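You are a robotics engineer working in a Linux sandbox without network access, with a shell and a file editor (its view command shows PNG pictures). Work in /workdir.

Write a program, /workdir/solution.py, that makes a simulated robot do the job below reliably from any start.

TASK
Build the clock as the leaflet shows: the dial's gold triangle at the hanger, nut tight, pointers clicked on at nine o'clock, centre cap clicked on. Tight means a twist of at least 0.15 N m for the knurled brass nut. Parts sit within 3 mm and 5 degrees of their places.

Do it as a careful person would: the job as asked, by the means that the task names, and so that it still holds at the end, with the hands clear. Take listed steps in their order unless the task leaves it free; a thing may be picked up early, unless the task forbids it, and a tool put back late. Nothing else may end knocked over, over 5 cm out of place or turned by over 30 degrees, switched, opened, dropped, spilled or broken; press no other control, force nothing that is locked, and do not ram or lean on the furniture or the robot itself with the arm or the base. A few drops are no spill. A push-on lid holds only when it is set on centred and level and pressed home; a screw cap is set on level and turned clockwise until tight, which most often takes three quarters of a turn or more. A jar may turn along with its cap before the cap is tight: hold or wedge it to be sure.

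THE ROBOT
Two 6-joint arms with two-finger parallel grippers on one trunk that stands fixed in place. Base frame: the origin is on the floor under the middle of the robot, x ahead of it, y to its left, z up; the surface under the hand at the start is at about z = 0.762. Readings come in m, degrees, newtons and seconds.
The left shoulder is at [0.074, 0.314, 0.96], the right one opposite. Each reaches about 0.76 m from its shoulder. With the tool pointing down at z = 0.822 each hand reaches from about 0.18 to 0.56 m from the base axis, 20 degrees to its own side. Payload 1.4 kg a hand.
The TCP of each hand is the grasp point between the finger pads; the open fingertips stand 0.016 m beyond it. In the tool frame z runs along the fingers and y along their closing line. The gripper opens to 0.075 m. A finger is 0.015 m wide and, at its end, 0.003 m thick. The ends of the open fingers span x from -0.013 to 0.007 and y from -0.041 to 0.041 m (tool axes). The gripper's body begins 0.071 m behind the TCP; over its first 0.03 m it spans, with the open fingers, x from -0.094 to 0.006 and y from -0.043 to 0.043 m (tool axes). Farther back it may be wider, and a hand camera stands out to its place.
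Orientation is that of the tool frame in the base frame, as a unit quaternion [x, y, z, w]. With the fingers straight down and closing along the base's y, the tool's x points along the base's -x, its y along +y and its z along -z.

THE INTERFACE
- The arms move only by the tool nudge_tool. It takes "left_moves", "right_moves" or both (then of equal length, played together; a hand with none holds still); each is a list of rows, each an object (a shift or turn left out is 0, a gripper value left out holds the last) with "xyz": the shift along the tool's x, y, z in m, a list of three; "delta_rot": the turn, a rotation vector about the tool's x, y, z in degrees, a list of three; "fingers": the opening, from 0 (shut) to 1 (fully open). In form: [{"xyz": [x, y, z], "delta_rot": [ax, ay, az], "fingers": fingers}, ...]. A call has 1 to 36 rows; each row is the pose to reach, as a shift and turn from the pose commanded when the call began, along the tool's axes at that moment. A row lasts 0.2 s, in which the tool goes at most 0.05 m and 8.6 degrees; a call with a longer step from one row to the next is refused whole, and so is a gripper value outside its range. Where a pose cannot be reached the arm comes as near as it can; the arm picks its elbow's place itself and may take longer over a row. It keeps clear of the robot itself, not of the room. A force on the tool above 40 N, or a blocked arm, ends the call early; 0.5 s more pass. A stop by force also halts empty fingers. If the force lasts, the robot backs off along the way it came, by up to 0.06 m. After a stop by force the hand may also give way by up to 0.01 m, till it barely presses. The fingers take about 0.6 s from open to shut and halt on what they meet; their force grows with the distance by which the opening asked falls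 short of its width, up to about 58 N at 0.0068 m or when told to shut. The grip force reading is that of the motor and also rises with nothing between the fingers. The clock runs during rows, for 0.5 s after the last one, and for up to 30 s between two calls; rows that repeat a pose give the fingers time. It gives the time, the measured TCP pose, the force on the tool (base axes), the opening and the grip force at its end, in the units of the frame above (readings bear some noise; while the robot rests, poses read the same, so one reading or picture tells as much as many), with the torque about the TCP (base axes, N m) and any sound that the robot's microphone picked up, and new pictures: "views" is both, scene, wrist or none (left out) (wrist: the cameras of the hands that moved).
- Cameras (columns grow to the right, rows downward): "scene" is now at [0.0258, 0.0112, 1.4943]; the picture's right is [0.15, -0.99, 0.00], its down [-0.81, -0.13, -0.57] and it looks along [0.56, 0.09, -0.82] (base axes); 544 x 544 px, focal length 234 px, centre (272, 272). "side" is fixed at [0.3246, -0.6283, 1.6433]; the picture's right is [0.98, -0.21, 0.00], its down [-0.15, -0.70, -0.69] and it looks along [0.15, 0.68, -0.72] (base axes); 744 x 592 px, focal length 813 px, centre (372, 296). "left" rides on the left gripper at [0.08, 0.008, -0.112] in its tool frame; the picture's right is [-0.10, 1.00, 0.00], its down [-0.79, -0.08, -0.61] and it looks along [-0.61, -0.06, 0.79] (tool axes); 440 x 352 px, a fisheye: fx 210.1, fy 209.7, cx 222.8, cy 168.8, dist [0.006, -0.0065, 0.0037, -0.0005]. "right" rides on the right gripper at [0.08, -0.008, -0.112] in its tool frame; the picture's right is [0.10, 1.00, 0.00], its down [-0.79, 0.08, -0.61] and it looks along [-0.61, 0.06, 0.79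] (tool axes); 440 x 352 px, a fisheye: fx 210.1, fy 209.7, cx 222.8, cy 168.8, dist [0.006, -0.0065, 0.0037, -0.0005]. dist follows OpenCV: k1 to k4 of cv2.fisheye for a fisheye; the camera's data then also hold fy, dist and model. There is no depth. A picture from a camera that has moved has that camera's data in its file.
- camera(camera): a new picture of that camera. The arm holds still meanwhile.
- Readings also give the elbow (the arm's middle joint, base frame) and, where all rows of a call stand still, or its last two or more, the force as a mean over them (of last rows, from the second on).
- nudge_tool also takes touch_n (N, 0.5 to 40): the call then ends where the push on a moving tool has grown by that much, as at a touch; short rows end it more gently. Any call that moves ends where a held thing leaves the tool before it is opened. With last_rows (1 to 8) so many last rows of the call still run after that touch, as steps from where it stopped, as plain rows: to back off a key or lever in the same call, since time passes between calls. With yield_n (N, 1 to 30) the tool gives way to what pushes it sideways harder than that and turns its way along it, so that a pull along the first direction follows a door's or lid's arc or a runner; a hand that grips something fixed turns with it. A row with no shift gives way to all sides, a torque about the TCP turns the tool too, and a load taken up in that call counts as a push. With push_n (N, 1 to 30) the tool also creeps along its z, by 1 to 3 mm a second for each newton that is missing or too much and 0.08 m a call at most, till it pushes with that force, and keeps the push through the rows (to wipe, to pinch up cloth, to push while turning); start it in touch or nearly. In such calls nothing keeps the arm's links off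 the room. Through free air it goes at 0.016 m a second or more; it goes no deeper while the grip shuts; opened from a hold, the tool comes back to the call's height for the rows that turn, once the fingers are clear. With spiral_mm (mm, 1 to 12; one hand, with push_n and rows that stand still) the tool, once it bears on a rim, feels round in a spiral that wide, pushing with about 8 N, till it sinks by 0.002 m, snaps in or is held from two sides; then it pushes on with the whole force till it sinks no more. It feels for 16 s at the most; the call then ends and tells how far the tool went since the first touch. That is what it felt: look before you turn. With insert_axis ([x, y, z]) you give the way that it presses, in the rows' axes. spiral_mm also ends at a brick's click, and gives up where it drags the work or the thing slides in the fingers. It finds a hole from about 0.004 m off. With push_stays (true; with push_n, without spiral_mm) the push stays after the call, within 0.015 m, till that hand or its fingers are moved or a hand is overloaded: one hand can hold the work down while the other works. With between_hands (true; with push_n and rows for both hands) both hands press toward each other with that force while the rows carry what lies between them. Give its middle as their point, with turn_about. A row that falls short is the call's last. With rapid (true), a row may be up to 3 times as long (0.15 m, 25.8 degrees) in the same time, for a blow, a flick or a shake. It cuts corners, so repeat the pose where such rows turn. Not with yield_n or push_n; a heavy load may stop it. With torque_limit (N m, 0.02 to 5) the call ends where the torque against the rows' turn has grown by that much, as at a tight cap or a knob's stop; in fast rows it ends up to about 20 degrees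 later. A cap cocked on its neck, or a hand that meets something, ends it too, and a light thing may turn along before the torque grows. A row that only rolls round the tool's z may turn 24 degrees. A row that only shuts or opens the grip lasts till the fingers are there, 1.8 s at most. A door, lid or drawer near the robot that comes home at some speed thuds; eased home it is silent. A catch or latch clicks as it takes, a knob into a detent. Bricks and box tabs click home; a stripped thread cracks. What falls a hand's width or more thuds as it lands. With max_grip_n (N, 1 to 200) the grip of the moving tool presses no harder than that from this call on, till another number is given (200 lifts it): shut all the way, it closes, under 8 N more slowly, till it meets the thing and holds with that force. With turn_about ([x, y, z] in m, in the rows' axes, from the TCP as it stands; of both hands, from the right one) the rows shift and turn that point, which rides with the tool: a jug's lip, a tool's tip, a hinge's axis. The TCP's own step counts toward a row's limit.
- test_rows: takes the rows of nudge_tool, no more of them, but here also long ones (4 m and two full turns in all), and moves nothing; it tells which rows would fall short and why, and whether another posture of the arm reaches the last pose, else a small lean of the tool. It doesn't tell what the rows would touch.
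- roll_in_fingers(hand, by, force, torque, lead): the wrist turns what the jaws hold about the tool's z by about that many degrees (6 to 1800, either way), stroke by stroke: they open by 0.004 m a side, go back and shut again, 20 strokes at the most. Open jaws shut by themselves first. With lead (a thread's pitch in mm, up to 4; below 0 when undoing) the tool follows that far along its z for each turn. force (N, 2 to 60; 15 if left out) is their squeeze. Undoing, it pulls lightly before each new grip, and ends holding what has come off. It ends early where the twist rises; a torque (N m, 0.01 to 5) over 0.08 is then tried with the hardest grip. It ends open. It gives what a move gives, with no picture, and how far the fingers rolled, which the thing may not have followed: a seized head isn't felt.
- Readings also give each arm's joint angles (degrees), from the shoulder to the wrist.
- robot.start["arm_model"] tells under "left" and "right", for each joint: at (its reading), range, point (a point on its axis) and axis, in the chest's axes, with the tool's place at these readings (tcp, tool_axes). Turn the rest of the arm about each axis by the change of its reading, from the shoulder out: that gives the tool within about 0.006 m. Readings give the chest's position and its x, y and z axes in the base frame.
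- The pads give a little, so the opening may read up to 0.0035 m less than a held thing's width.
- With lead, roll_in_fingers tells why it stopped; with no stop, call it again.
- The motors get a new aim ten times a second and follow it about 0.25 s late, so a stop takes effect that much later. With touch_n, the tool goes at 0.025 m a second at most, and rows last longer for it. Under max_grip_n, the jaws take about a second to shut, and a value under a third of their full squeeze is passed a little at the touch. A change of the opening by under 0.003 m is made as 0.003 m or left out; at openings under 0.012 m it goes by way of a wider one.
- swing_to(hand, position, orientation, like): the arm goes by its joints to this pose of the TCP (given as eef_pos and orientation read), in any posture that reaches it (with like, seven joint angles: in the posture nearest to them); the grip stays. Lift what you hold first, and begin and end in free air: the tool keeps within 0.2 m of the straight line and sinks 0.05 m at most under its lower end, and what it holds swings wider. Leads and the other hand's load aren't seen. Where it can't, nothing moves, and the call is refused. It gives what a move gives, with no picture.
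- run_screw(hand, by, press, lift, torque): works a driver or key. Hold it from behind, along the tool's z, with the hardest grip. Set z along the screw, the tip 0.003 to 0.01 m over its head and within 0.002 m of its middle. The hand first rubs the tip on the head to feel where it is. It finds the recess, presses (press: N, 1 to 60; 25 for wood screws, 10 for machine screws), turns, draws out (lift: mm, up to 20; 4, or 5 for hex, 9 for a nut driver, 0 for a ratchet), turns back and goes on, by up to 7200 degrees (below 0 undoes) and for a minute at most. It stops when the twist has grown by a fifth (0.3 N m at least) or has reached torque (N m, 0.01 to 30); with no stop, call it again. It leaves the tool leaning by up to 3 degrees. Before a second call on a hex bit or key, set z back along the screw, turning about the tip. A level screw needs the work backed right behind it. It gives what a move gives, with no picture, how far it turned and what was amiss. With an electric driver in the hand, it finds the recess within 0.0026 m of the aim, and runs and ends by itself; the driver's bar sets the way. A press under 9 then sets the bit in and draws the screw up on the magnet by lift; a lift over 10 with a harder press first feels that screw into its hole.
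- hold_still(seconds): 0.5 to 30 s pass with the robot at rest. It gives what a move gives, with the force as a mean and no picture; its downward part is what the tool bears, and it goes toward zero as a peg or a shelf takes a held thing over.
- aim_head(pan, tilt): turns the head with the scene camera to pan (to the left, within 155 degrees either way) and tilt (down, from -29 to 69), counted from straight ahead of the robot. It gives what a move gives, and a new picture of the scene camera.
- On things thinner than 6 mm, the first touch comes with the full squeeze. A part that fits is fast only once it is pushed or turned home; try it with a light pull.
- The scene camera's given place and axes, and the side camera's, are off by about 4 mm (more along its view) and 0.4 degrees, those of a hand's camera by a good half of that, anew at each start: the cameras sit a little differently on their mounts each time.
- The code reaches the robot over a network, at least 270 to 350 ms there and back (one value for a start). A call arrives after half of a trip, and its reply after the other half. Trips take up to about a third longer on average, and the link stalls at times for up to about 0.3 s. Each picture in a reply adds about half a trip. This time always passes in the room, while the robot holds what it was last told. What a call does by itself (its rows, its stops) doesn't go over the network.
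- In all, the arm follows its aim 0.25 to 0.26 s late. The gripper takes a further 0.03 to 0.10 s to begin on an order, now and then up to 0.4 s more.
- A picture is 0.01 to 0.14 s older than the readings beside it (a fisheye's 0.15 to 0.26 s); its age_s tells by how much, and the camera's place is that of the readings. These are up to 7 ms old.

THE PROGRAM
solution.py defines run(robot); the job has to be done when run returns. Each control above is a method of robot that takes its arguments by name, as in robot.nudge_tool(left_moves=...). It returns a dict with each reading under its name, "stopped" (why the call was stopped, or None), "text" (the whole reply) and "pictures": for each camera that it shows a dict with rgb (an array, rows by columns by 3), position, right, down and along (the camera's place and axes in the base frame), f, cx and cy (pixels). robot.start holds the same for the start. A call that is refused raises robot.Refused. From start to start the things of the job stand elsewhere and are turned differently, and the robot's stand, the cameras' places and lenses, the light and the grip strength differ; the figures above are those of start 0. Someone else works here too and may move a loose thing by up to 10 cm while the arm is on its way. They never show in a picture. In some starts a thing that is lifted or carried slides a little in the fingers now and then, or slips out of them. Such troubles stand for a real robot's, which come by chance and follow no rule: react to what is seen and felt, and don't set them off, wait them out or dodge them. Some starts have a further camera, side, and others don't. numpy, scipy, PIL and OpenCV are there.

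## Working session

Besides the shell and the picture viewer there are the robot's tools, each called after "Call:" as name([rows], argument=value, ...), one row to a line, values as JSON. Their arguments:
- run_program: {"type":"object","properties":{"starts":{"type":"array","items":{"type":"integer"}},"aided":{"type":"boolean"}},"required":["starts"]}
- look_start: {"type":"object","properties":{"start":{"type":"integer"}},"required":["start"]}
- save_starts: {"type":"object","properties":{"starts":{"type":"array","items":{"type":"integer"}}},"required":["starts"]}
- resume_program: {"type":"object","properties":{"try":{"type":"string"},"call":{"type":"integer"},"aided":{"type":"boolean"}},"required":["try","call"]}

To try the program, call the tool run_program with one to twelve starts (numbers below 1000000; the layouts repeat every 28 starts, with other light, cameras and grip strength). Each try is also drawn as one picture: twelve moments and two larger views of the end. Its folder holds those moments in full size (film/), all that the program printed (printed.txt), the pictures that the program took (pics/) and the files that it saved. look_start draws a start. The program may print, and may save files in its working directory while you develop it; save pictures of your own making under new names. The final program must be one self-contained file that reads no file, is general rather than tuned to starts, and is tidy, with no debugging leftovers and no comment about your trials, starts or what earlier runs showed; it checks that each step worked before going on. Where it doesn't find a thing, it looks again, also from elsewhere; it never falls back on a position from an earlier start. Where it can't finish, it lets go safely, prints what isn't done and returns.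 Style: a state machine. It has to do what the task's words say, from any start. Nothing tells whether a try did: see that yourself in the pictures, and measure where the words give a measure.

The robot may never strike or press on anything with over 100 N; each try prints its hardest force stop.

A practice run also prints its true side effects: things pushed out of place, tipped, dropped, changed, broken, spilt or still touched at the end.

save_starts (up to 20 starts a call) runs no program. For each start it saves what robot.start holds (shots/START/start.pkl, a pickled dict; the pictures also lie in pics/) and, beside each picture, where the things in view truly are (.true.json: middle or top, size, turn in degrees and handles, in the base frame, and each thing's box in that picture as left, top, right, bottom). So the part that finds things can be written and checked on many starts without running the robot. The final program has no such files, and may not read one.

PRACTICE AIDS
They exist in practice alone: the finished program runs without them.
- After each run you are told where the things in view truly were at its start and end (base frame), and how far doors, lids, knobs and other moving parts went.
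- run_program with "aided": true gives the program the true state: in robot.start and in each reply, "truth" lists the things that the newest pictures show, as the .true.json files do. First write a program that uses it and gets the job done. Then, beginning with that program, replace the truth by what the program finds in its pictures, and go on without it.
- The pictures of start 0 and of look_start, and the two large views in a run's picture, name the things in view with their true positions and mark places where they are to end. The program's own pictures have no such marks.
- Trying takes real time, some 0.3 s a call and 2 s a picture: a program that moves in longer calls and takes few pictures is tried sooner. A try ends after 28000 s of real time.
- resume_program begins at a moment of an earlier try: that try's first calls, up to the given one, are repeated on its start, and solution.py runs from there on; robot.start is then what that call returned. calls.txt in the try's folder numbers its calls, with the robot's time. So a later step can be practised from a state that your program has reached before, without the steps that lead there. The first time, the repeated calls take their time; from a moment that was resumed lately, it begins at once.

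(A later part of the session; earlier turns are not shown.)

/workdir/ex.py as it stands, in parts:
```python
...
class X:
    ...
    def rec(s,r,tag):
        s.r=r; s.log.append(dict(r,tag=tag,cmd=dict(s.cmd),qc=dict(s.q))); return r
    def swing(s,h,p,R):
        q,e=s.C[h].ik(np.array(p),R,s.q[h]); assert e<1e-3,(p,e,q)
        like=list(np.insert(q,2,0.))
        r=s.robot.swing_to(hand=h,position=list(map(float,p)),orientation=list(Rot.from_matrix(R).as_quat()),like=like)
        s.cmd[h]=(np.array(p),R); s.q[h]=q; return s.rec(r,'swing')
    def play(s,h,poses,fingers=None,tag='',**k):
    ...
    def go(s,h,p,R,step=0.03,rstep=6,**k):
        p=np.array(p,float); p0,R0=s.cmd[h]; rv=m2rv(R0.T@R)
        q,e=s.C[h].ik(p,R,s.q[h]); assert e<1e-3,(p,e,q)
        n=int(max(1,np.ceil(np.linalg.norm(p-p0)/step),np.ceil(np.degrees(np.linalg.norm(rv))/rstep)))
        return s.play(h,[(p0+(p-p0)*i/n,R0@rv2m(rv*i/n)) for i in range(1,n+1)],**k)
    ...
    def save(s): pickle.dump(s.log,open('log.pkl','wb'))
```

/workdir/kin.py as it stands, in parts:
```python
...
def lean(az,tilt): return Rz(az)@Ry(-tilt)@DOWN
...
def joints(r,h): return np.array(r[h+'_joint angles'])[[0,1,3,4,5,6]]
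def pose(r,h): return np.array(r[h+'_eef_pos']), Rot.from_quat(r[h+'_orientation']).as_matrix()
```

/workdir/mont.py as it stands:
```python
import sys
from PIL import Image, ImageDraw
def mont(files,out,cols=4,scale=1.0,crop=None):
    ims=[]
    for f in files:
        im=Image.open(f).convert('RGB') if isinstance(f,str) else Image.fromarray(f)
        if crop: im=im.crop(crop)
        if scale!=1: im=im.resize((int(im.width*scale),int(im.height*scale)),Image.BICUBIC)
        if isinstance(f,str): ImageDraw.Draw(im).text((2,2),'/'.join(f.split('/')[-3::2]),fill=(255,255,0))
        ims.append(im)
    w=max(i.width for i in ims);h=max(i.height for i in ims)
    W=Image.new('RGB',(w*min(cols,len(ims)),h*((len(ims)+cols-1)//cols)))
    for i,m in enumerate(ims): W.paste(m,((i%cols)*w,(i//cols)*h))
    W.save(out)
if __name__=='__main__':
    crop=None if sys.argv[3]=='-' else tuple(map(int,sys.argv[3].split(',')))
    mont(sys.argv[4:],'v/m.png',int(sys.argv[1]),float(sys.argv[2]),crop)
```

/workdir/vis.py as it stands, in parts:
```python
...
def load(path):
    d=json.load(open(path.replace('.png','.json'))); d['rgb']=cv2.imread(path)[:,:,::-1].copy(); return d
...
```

View /workdir/v/a.png

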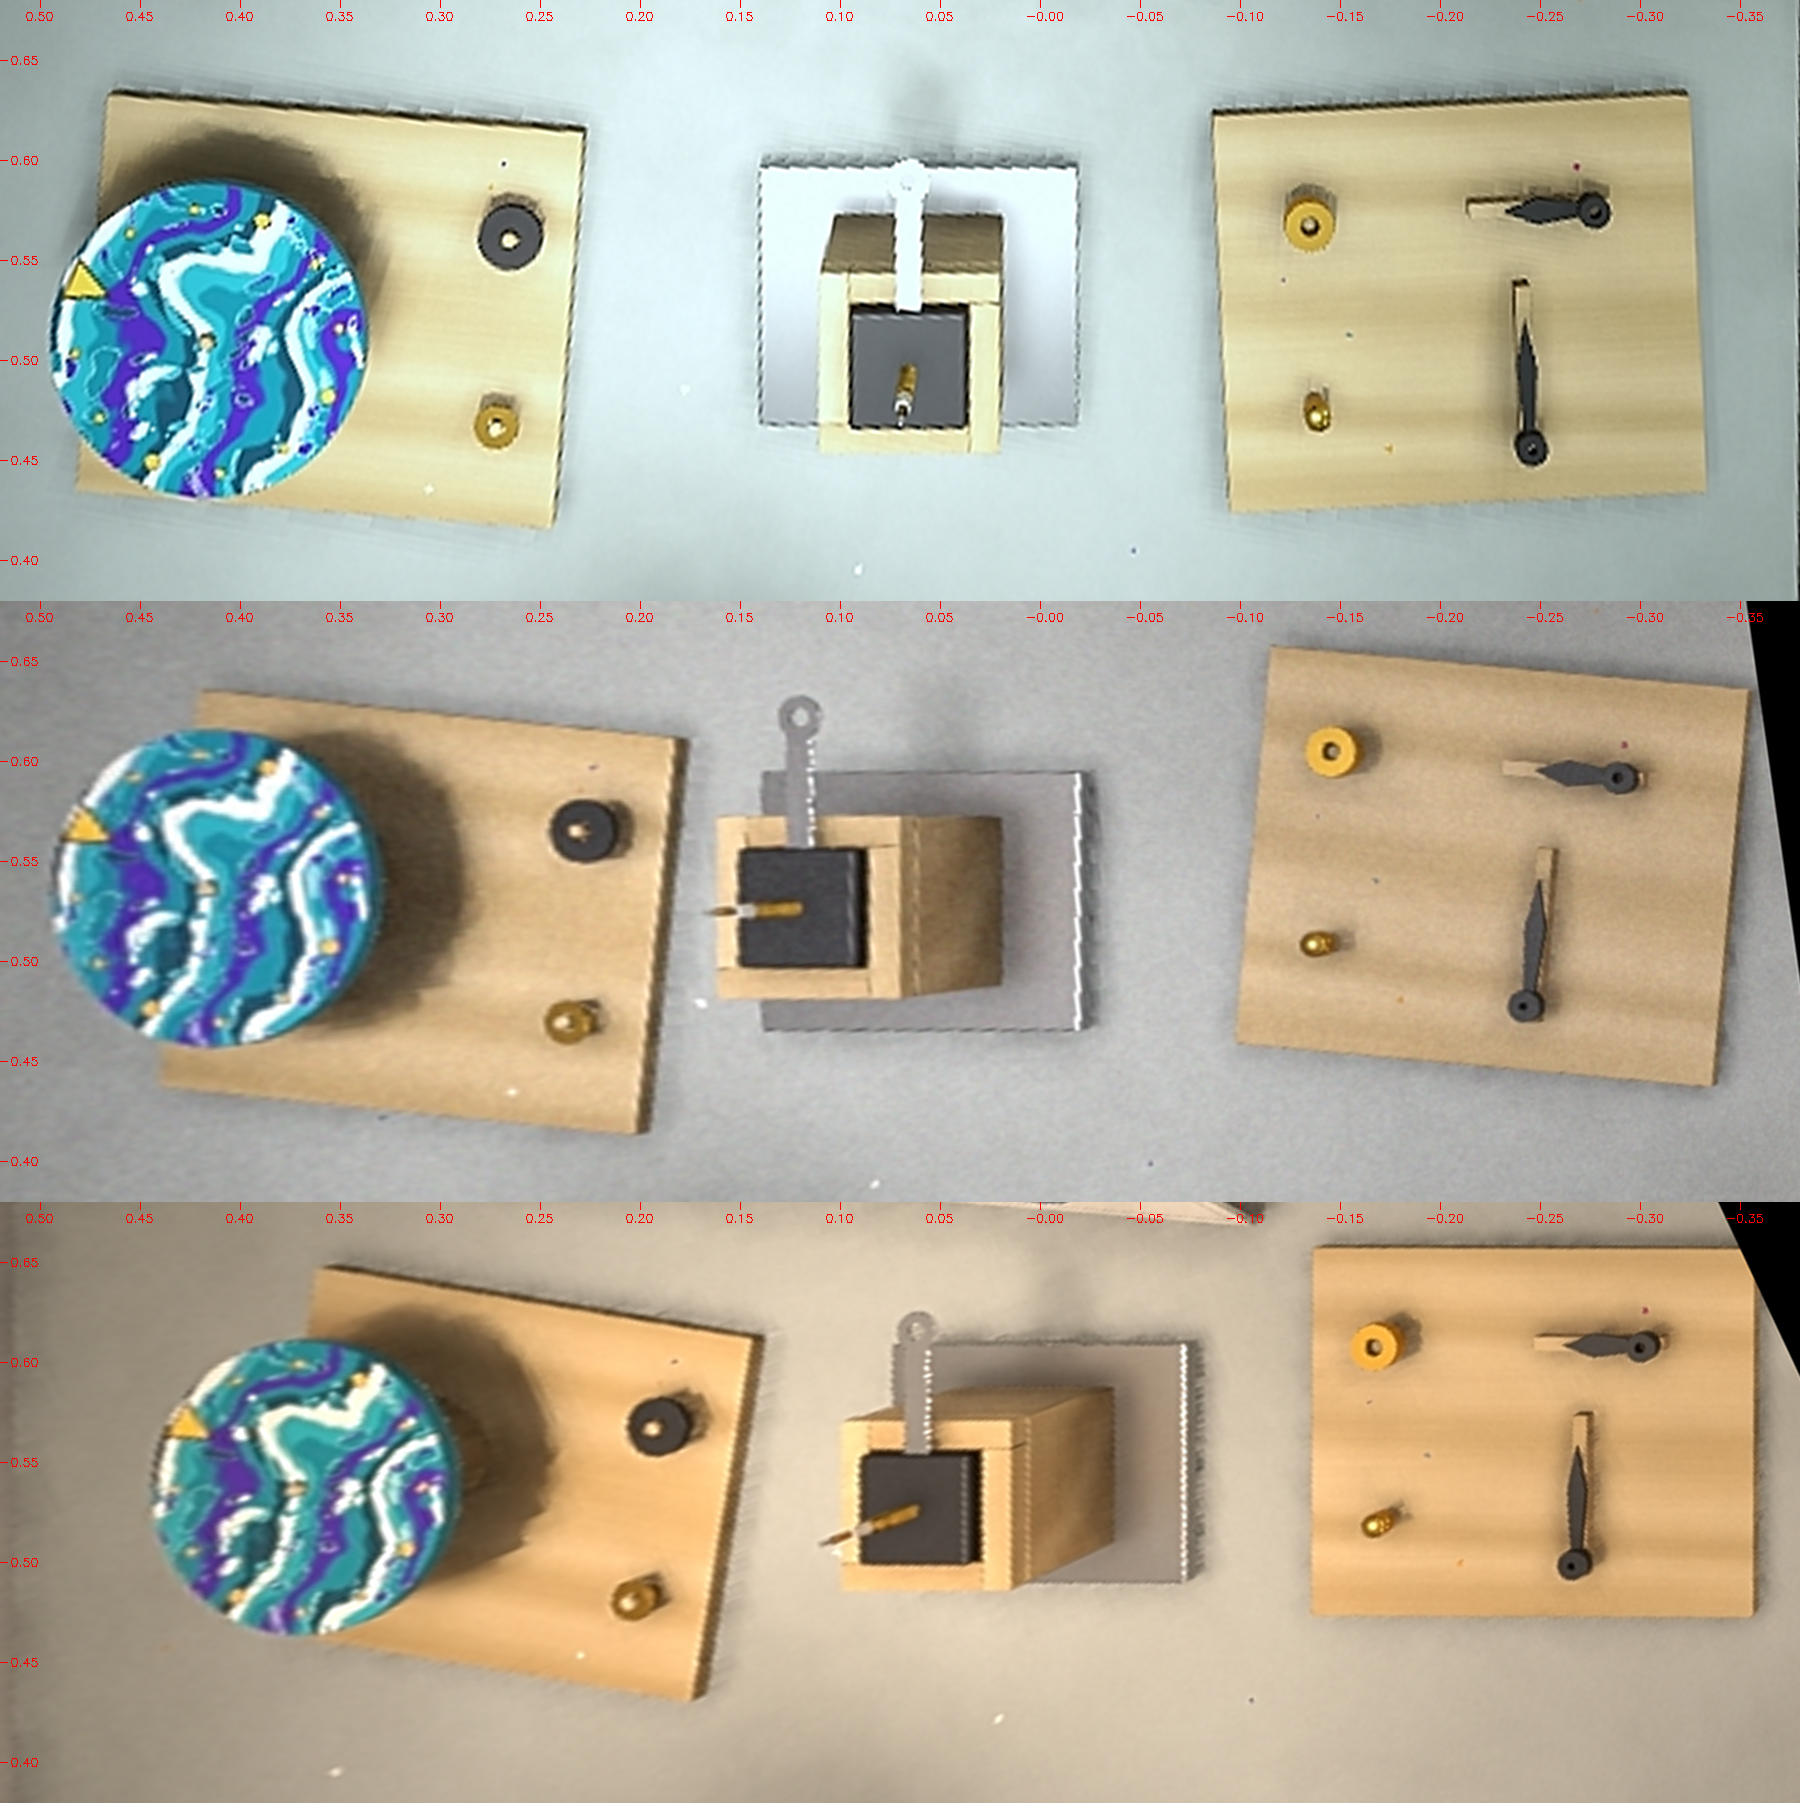

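```bash
cd /workdir; python3 -c "
import cv2,numpy as np
P='runs/004_start11/pics/'
out=[]
for f,box in [(P+'017_left.png',(80,120,380,320)),(P+'020_left.png',(80,120,380,320))]:
    im=cv2.imread(f).astype(float); im=255*(im/255)**0.55
    x0,y0,x1,y1=box; s=4
    c=cv2.resize(im[y0:y1,x0:x1],None,fx=s,fy=s,interpolation=cv2.INTER_CUBIC).clip(0,255).astype(np.uint8)
    for x in range(x0,x1,20):
        cv2.putText(c,str(x),(int((x-x0+.5)*s)-10,10),0,0.35,(0,0,255))
        for y in range(y0,y1,20): cv2.circle(c,(int((x-x0+.5)*s),int((y-y0+.5)*s)),1,(0,0,255),-1)
    for y in range(y0,y1,20): cv2.putText(c,str(y),(0,int((y-y0+.5)*s)+4),0,0.35,(0,0,255))
    out.append(c)
cv2.imwrite('v/a.png',np.vstack(out))
im=cv2.imread('runs/007_start13/pics/046_right.png').astype(float); im=255*(im/120).clip(0,1)**0.7
cv2.imwrite('v/b.png',cv2.resize(im[105:265,140:290],None,fx=5,fy=5,interpolation=cv2.INTER_CUBIC).clip(0,255).astype(np.uint8))
"
```

```text
(no output)
```

View /workdir/v/a.png

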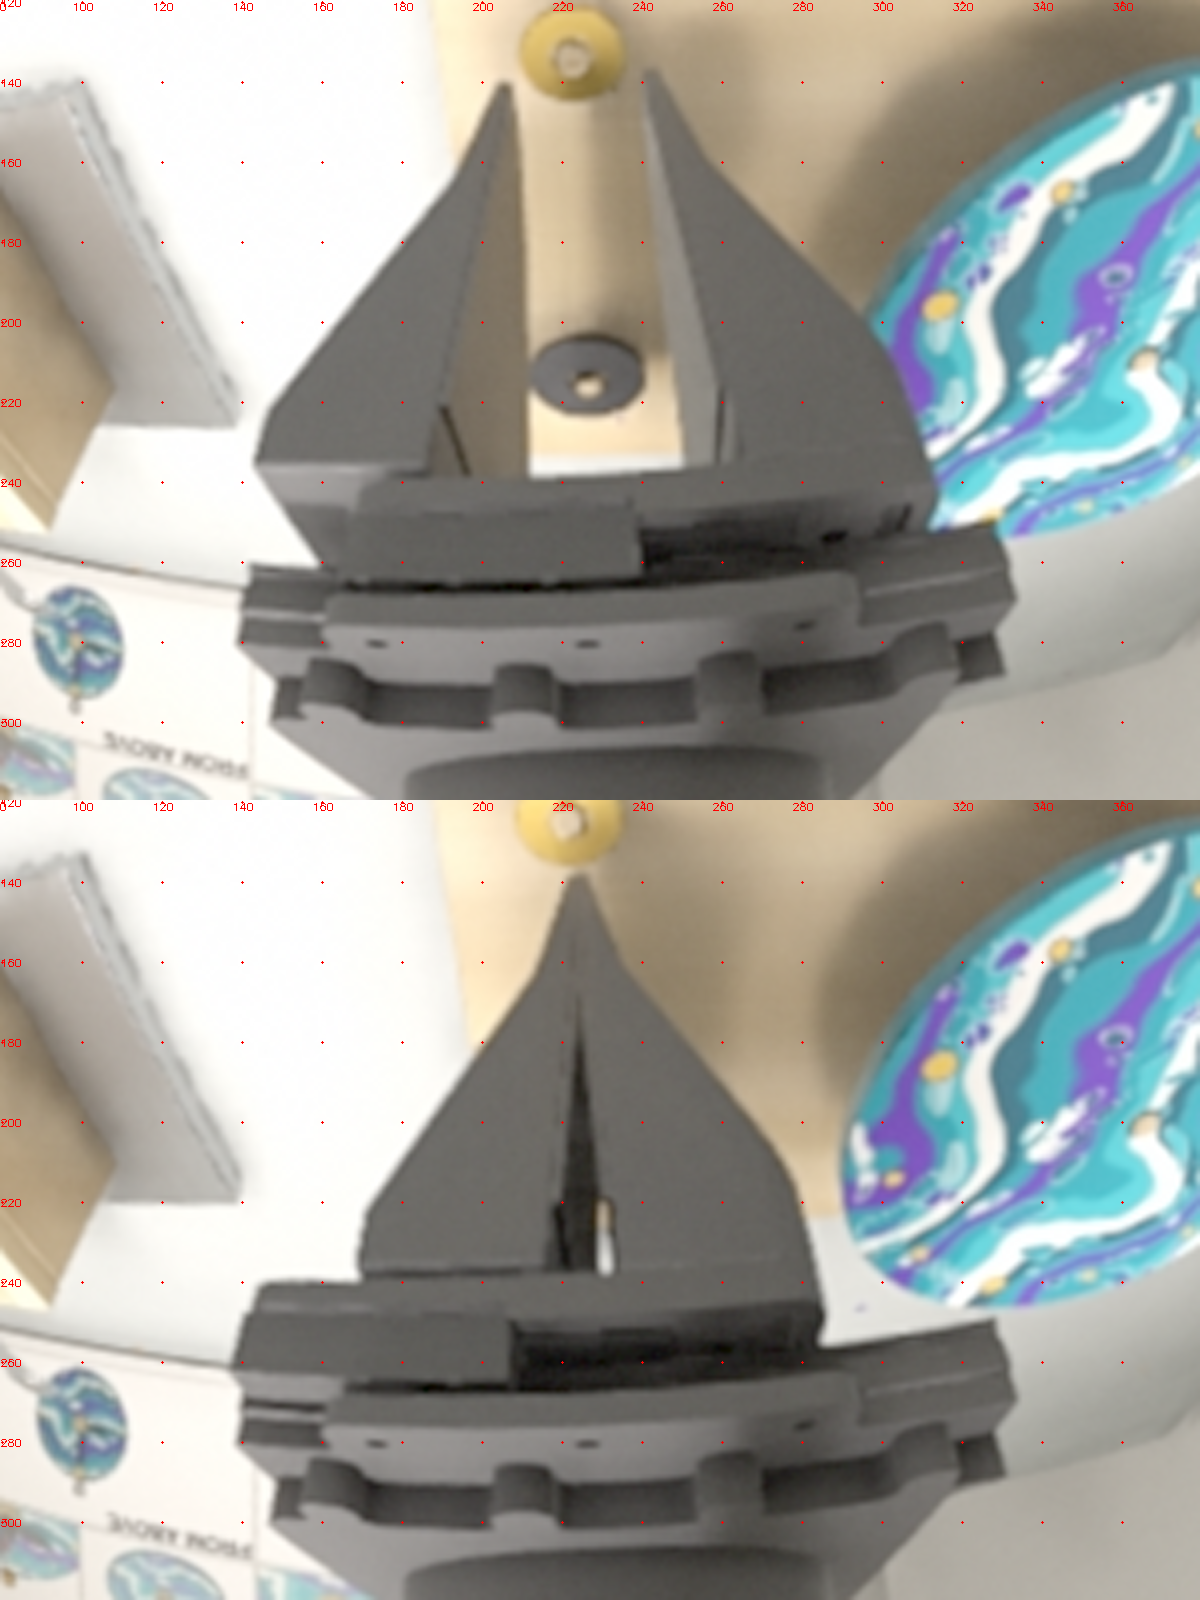

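View /workdir/v/b.png

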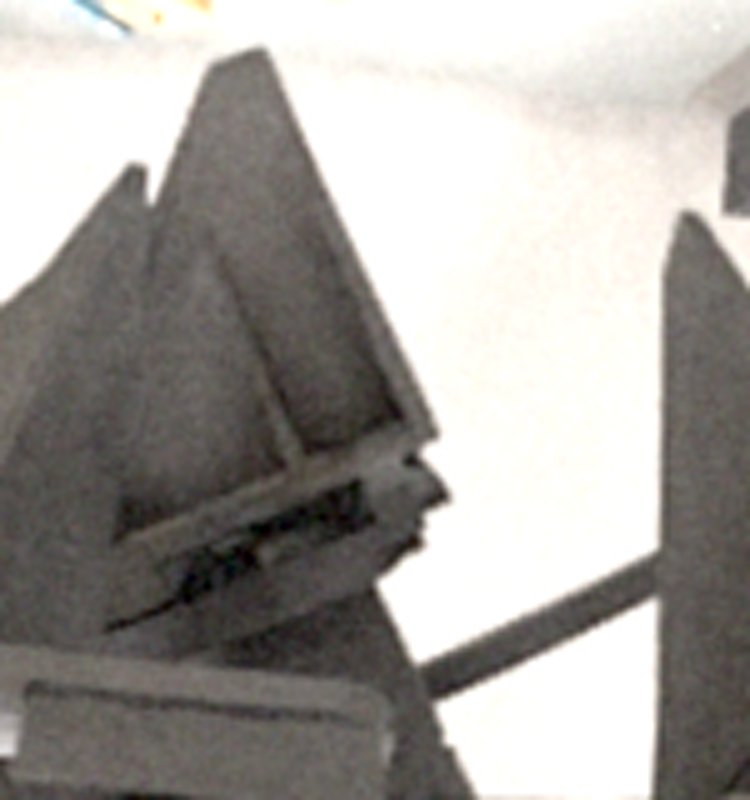

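```bash
cd /workdir; cat > solution.py <<'EOF'
import sys; sys.path.insert(0,'/workdir')
from ex import *
def run(robot):
    x=X(robot)
    try: body(x,robot)
    finally: x.save()
def hv(az): return np.array([np.cos(np.radians(az)),np.sin(np.radians(az)),0])
def body(x,robot):
    T={t['name'].split()[-2][:3]+t['name'].split()[-1][:3]:np.array(t['centre']) for t in robot.start['truth']}
    def rad(h,p): return np.degrees(np.arctan2(p[1]-(0.3 if h=='left' else -0.3),p[0]-0.06))
    def shot(h,p,daz,tilt,tag,**k):
        p=np.array(p,float)
        try: x.go(h,p,lean(rad(h,p)+daz,tilt),**k)
        except AssertionError: print('skip',tag,daz,tilt); return
        x.play(h,[x.cmd[h]]*2,views='wrist',tag=tag)
    for h,s in (('left',1),('right',-1)):
        x.swing(h,[0.30,s*0.17,0.90],lean(-s*25,-15)); x.rec(robot.hold_still(seconds=1),'h')
        x.go(h,[0.27,s*0.17,0.82],lean(-s*25,-25))
        for f in (1,0.6,0.3,0.0): x.play(h,[x.cmd[h]]*6,fingers=f,views='wrist',tag='fing')
        x.go(h,[0.36,s*0.25,0.92],lean(0,20),fingers=1)
    y=robot.start['left_eef_pos'][1]
    sy={0:0.16,9:-0.04}.get(-1,0.06)
    for t in robot.start['truth']:
        if t['name']=='gold bottle lid': sy=t['centre'][1]+0.661
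    S=np.array([0.53,sy,0]); print('S',S)
    up=np.array([0,0,1.])
    shot('left',T['rubspa']*.5+T['brawas']*.5+0.13*up,0,20,'dboard')
    shot('left',T['rubspa']+0.06*up,20,30,'dboard')
    shot('left',T['brawas']+0.06*up,10,30,'dboard')
    shot('left',T['brawas']+0.08*up,-20,15,'dboard')
    shot('left',T['clodia']+0.05*up,0,25,'dboard')
    shot('left',T['clodia']+0.05*up+[0.03,0,0],20,35,'dboard')
    shot('left',T['rubspa']*.5+T['brawas']*.5+0.15*up,0,25,'dboard')
    for daz,tilt,dz in ((0,35,0.90),(30,35,0.885),(-30,35,0.885),(0,35,0.885),(0,45,0.885),(0,25,0.885)):
        shot('left',S+dz*up,daz,tilt,'holder')
    x.go('left',[0.36,0.3,0.92],lean(0,20))
    shot('right',T['branut']*.5+T['minpoi']*.5+0.12*up,0,20,'hboard')
    for n in ('branut','houpoi','minpoi','cencap'):
        shot('right',T[n]+0.035*up,15,35,'hboard')
    shot('right',T['cencap']+0.035*up,0,20,'hboard')
    shot('right',T['minpoi']+0.035*up+[0.02,0,0],0,15,'hboard')
    shot('right',T['houpoi']+0.035*up+[0.03,0,0],30,45,'hboard')
    shot('right',T['cencap']+0.15*up,0,35,'hboard')
    for daz,tilt,dz in ((0,45,0.90),(20,45,0.885),(-20,45,0.885),(0,38,0.885)):
        shot('right',S+dz*up,daz,tilt,'holder')
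EOF
```

```text
(no output)
```

Call:
run_program(starts=[2,3,26], aided=true)

```text
start 2: the program ran to its end; ended at 127 s after 69 calls; force stops 0; side effects: none; picture: runs/008_start2/film.png
truly, at the start (base frame, m): black rubber spacer middle [0.569, 0.214, 0.759], turned -96.0 degrees; poured clock dial middle [0.542, 0.347, 0.797], turned -26.0 degrees; brass washer middle [0.474, 0.223, 0.758], turned -96.0 degrees; knurled brass nut middle [0.6, -0.179, 0.761], turned -91.0 degrees; short hour pointer middle [0.598, -0.302, 0.76], turned -91.0 degrees; long minute pointer middle [0.51, -0.282, 0.76], turned -91.0 degrees; brass centre cap middle [0.505, -0.177, 0.762], turned -91.0 degrees; gold bottle lid middle [0.293, -0.651, 0.778], turned to 0.0 degrees (shut 0.0, open 150.0); gold bottle cap middle [0.293, -0.661, 0.778], turned 2.0 degrees; berry bottle lid middle [0.193, -0.655, 0.778], turned to 0.0 degrees (shut 0.0, open 150.0); berry bottle cap middle [0.194, -0.665, 0.778], turned 6.0 degrees; copper jar cap middle [0.14, -0.664, 0.787], turned 2.0 degrees; gold paint bottle middle [0.295, -0.705, 0.778], turned 2.0 degrees; berry paint bottle middle [0.199, -0.708, 0.778], turned 6.0 degrees; violet bottle lid middle [0.089, -0.655, 0.778], turned to 0.0 degrees (shut 0.0, open 150.0); violet bottle cap middle [0.09, -0.665, 0.778], turned 4.0 degrees
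truly, at the end (base frame, m): black rubber spacer middle [0.569, 0.214, 0.759], turned -96.0 degrees; poured clock dial middle [0.542, 0.348, 0.797], turned -35.0 degrees; brass washer middle [0.474, 0.223, 0.758], turned -96.0 degrees; knurled brass nut middle [0.6, -0.179, 0.761], turned -91.0 degrees; short hour pointer middle [0.598, -0.302, 0.76], turned -91.0 degrees; long minute pointer middle [0.51, -0.282, 0.76], turned -91.0 degrees; brass centre cap middle [0.505, -0.177, 0.762], turned -91.0 degrees; clock movement middle [0.565, 0.01, 0.831], turned -90.0 degrees; movement holder middle [0.53, 0.01, 0.775], turned -90.0 degrees; dial board middle [0.528, 0.308, 0.771], turned -96.0 degrees; clock leaflet middle [0.796, -0.051, 0.873], turned -99.0 degrees; hands board middle [0.549, -0.253, 0.751], turned -91.0 degrees
truly, parts that move: gold bottle lid turns from 0 (shut) to 150 (open) degrees: 0 at the start, 0 to 0 on the way, 0 at the end; berry bottle lid turns from 0 (shut) to 150 (open) degrees: 0 at the start, 0 to 0 on the way, 0 at the end; violet bottle lid turns from 0 (shut) to 150 (open) degrees: 0 at the start, 0 to 0 on the way, 0 at the end
S [0.53 0.01 0.  ]

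start 3: the program ran to its end; ended at 126 s after 69 calls; force stops 0; side effects: none; picture: runs/008_start3/film.png
truly, at the start (base frame, m): black rubber spacer middle [0.559, 0.249, 0.759], turned -98.0 degrees; poured clock dial middle [0.537, 0.383, 0.797], turned -28.0 degrees; brass washer middle [0.465, 0.262, 0.758], turned -98.0 degrees; knurled brass nut middle [0.588, -0.121, 0.761], turned -87.0 degrees; short hour pointer middle [0.595, -0.244, 0.76], turned -87.0 degrees; long minute pointer middle [0.506, -0.231, 0.76], turned -87.0 degrees; brass centre cap middle [0.494, -0.127, 0.762], turned -87.0 degrees; gold bottle lid middle [0.293, -0.601, 0.778], turned to 0.0 degrees (shut 0.0, open 150.0); gold bottle cap middle [0.293, -0.611, 0.778], turned 2.0 degrees; berry bottle lid middle [0.193, -0.605, 0.778], turned to 0.0 degrees (shut 0.0, open 150.0); berry bottle cap middle [0.194, -0.615, 0.778], turned 6.0 degrees; copper jar cap middle [0.14, -0.614, 0.787], turned 2.0 degrees; gold paint bottle middle [0.295, -0.655, 0.778], turned 2.0 degrees; berry paint bottle middle [0.199, -0.658, 0.778], turned 6.0 degrees; violet bottle lid middle [0.089, -0.605, 0.778], turned to 0.0 degrees (shut 0.0, open 150.0); violet bottle cap middle [0.09, -0.615, 0.778], turned 4.0 degrees
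truly, at the end (base frame, m): black rubber spacer middle [0.559, 0.249, 0.759], turned -98.0 degrees; poured clock dial middle [0.537, 0.383, 0.797], turned -28.0 degrees; brass washer middle [0.465, 0.262, 0.758], turned -98.0 degrees; knurled brass nut middle [0.593, -0.078, 0.761], turned -93.0 degrees; short hour pointer middle [0.567, -0.207, 0.752], turned -124.0 degrees; long minute pointer middle [0.498, -0.157, 0.752], turned -76.0 degrees; brass centre cap middle [0.498, -0.074, 0.762], turned -93.0 degrees; clock movement middle [0.565, 0.06, 0.831], turned -90.0 degrees; movement holder middle [0.53, 0.06, 0.775], turned -90.0 degrees; hands board middle [0.539, -0.15, 0.751], turned -93.0 degrees; dial board middle [0.522, 0.345, 0.771], turned -98.0 degrees; clock leaflet middle [0.809, 0.025, 0.873], turned -102.0 degrees
truly, parts that move: gold bottle lid turns from 0 (shut) to 150 (open) degrees: 0 at the start, 0 to 0 on the way, 0 at the end; berry bottle lid turns from 0 (shut) to 150 (open) degrees: 0 at the start, 0 to 0 on the way, 0 at the end; violet bottle lid turns from 0 (shut) to 150 (open) degrees: 0 at the start, 0 to 0 on the way, 0 at the end
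S [0.53 0.06 0.  ]

start 26: the program ran to its end; ended at 122 s after 69 calls; force stops 0; side effects: none; picture: runs/008_start26/film.png
truly, at the start (base frame, m): black rubber spacer middle [0.553, 0.255, 0.759], turned -99.0 degrees; poured clock dial middle [0.535, 0.39, 0.797], turned -29.0 degrees; brass washer middle [0.46, 0.271, 0.758], turned -99.0 degrees; knurled brass nut middle [0.597, -0.132, 0.761], turned -90.0 degrees; short hour pointer middle [0.596, -0.255, 0.76], turned -90.0 degrees; long minute pointer middle [0.508, -0.237, 0.76], turned -90.0 degrees; brass centre cap middle [0.502, -0.132, 0.762], turned -90.0 degrees; gold bottle lid middle [0.293, -0.601, 0.778], turned to 0.0 degrees (shut 0.0, open 150.0); gold bottle cap middle [0.293, -0.611, 0.778], turned 2.0 degrees; berry bottle lid middle [0.193, -0.605, 0.778], turned to 0.0 degrees (shut 0.0, open 150.0); berry bottle cap middle [0.194, -0.615, 0.778], turned 6.0 degrees; copper jar cap middle [0.14, -0.614, 0.787], turned 2.0 degrees; gold paint bottle middle [0.295, -0.655, 0.778], turned 2.0 degrees; berry paint bottle middle [0.199, -0.658, 0.778], turned 6.0 degrees; clock movement middle [0.565, 0.06, 0.831], turned -90.0 degrees; violet bottle lid middle [0.089, -0.605, 0.778], turned to 0.0 degrees (shut 0.0, open 150.0)
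truly, at the end (base frame, m): black rubber spacer middle [0.553, 0.255, 0.759], turned -99.0 degrees; poured clock dial middle [0.535, 0.39, 0.797], turned -29.0 degrees; brass washer middle [0.46, 0.271, 0.758], turned -99.0 degrees; knurled brass nut middle [0.597, -0.132, 0.761], turned -90.0 degrees; short hour pointer middle [0.587, -0.259, 0.757], turned -88.0 degrees; long minute pointer middle [0.508, -0.237, 0.76], turned -90.0 degrees; brass centre cap middle [0.502, -0.132, 0.762], turned -90.0 degrees; clock movement middle [0.565, 0.06, 0.831], turned -90.0 degrees; movement holder middle [0.53, 0.06, 0.775], turned -90.0 degrees; dial board middle [0.519, 0.352, 0.771], turned -99.0 degrees; clock leaflet middle [0.771, 0.146, 0.873], turned -95.0 degrees; hands board middle [0.546, -0.207, 0.751], turned -90.0 degrees
truly, parts that move: gold bottle lid turns from 0 (shut) to 150 (open) degrees: 0 at the start, 0 to 0 on the way, 0 at the end; berry bottle lid turns from 0 (shut) to 150 (open) degrees: 0 at the start, 0 to 0 on the way, 0 at the end; violet bottle lid turns from 0 (shut) to 150 (open) degrees: 0 at the start, 0 to 0 on the way, 0 at the end
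S [0.53 0.06 0.  ]
```

```bash
cd /workdir; P=runs/008_start3/pics; python3 mont.py 5 0.9 - $(ls $P/*_right.png | sed -n 5,19p); python3 -c "
import pickle
from kin import *
np.set_printoptions(precision=1,suppress=True,linewidth=150)
L=pickle.load(open('runs/008_start3/log.pkl','rb'))
for r in L:
    if r['tag'] in('hboard',):
        p,R=pose(r,'right'); print(r['clock'],(p-r['cmd']['right'][0])*1e3,p*1e3,joints(r,'right')-r['qc']['right'],[ (t['name'][:9],t['centre']) for t in r['truth'] if t['name'][:5] in('knurl','short','long ')])
"
```

```text
85.5 [ 2.8 -6.   5.1] [ 549.8 -182.   885.6] [-0.5 -1.2  1.1 -1.1  1.   0.9] [('knurled b', [0.588, -0.121, 0.761]), ('short hou', [0.595, -0.244, 0.76]), ('long minu', [0.506, -0.231, 0.76])]
88.9 [ 4.1 -7.  14.1] [ 592.1 -128.   810.1] [-0.6 -1.5 -0.6  1.3  1.   0.6] [('knurled b', [0.588, -0.121, 0.761]), ('short hou', [0.595, -0.244, 0.76]), ('long minu', [0.506, -0.231, 0.76])]
92.2 [ -2.1   0.  -13.7] [ 592.9 -244.   781.3] [ 0.1  2.2 -1.5  1.2  0.2  0.1] [('knurled b', [0.589, -0.124, 0.761]), ('short hou', [0.582, -0.257, 0.752]), ('long minu', [0.506, -0.233, 0.76])]
95.1 [ -4.6  -8.4 -13.1] [ 501.4 -239.4  781.9] [-0.9  2.1 -1.   1.6  0.4  0.3] [('knurled b', [0.588, -0.125, 0.761]), ('short hou', [0.572, -0.255, 0.752]), ('long minu', [0.504, -0.233, 0.76])]
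98.3 [-6.8 -4.6 -5.9] [ 487.2 -131.6  791.1] [ 0.  -0.2  1.8 -0.9  0.8  0.8] [('knurled b', [0.593, -0.078, 0.761]), ('short hou', [0.567, -0.207, 0.752]), ('long minu', [0.498, -0.157, 0.752])]
101.4 [ 1.  -0.6  6.5] [ 495.  -127.6  803.5] [-0.3 -1.8  2.  -1.9 -1.  -0.9] [('knurled b', [0.593, -0.078, 0.761]), ('short hou', [0.567, -0.207, 0.752]), ('long minu', [0.498, -0.157, 0.752])]
104.6 [2.6 3.7 8.1] [ 528.6 -227.3  803.1] [ 0.2 -1.4  0.9 -1.  -0.8 -0.9] [('knurled b', [0.593, -0.078, 0.761]), ('short hou', [0.567, -0.207, 0.752]), ('long minu', [0.498, -0.157, 0.752])]
108.2 [-7.   0.6  4.3] [ 618.  -243.4  799.3] [ 0.4 -1.5  1.1  1.4  1.1  0.8] [('knurled b', [0.593, -0.078, 0.761]), ('short hou', [0.567, -0.207, 0.752]), ('long minu', [0.498, -0.157, 0.752])]
112.2 [ 5.9  4.  -8.6] [ 499.9 -123.   903.4] [-0.1  1.9 -0.5 -1.5 -1.  -0.8] [('knurled b', [0.593, -0.078, 0.761]), ('short hou', [0.567, -0.207, 0.752]), ('long minu', [0.498, -0.157, 0.752])]
```

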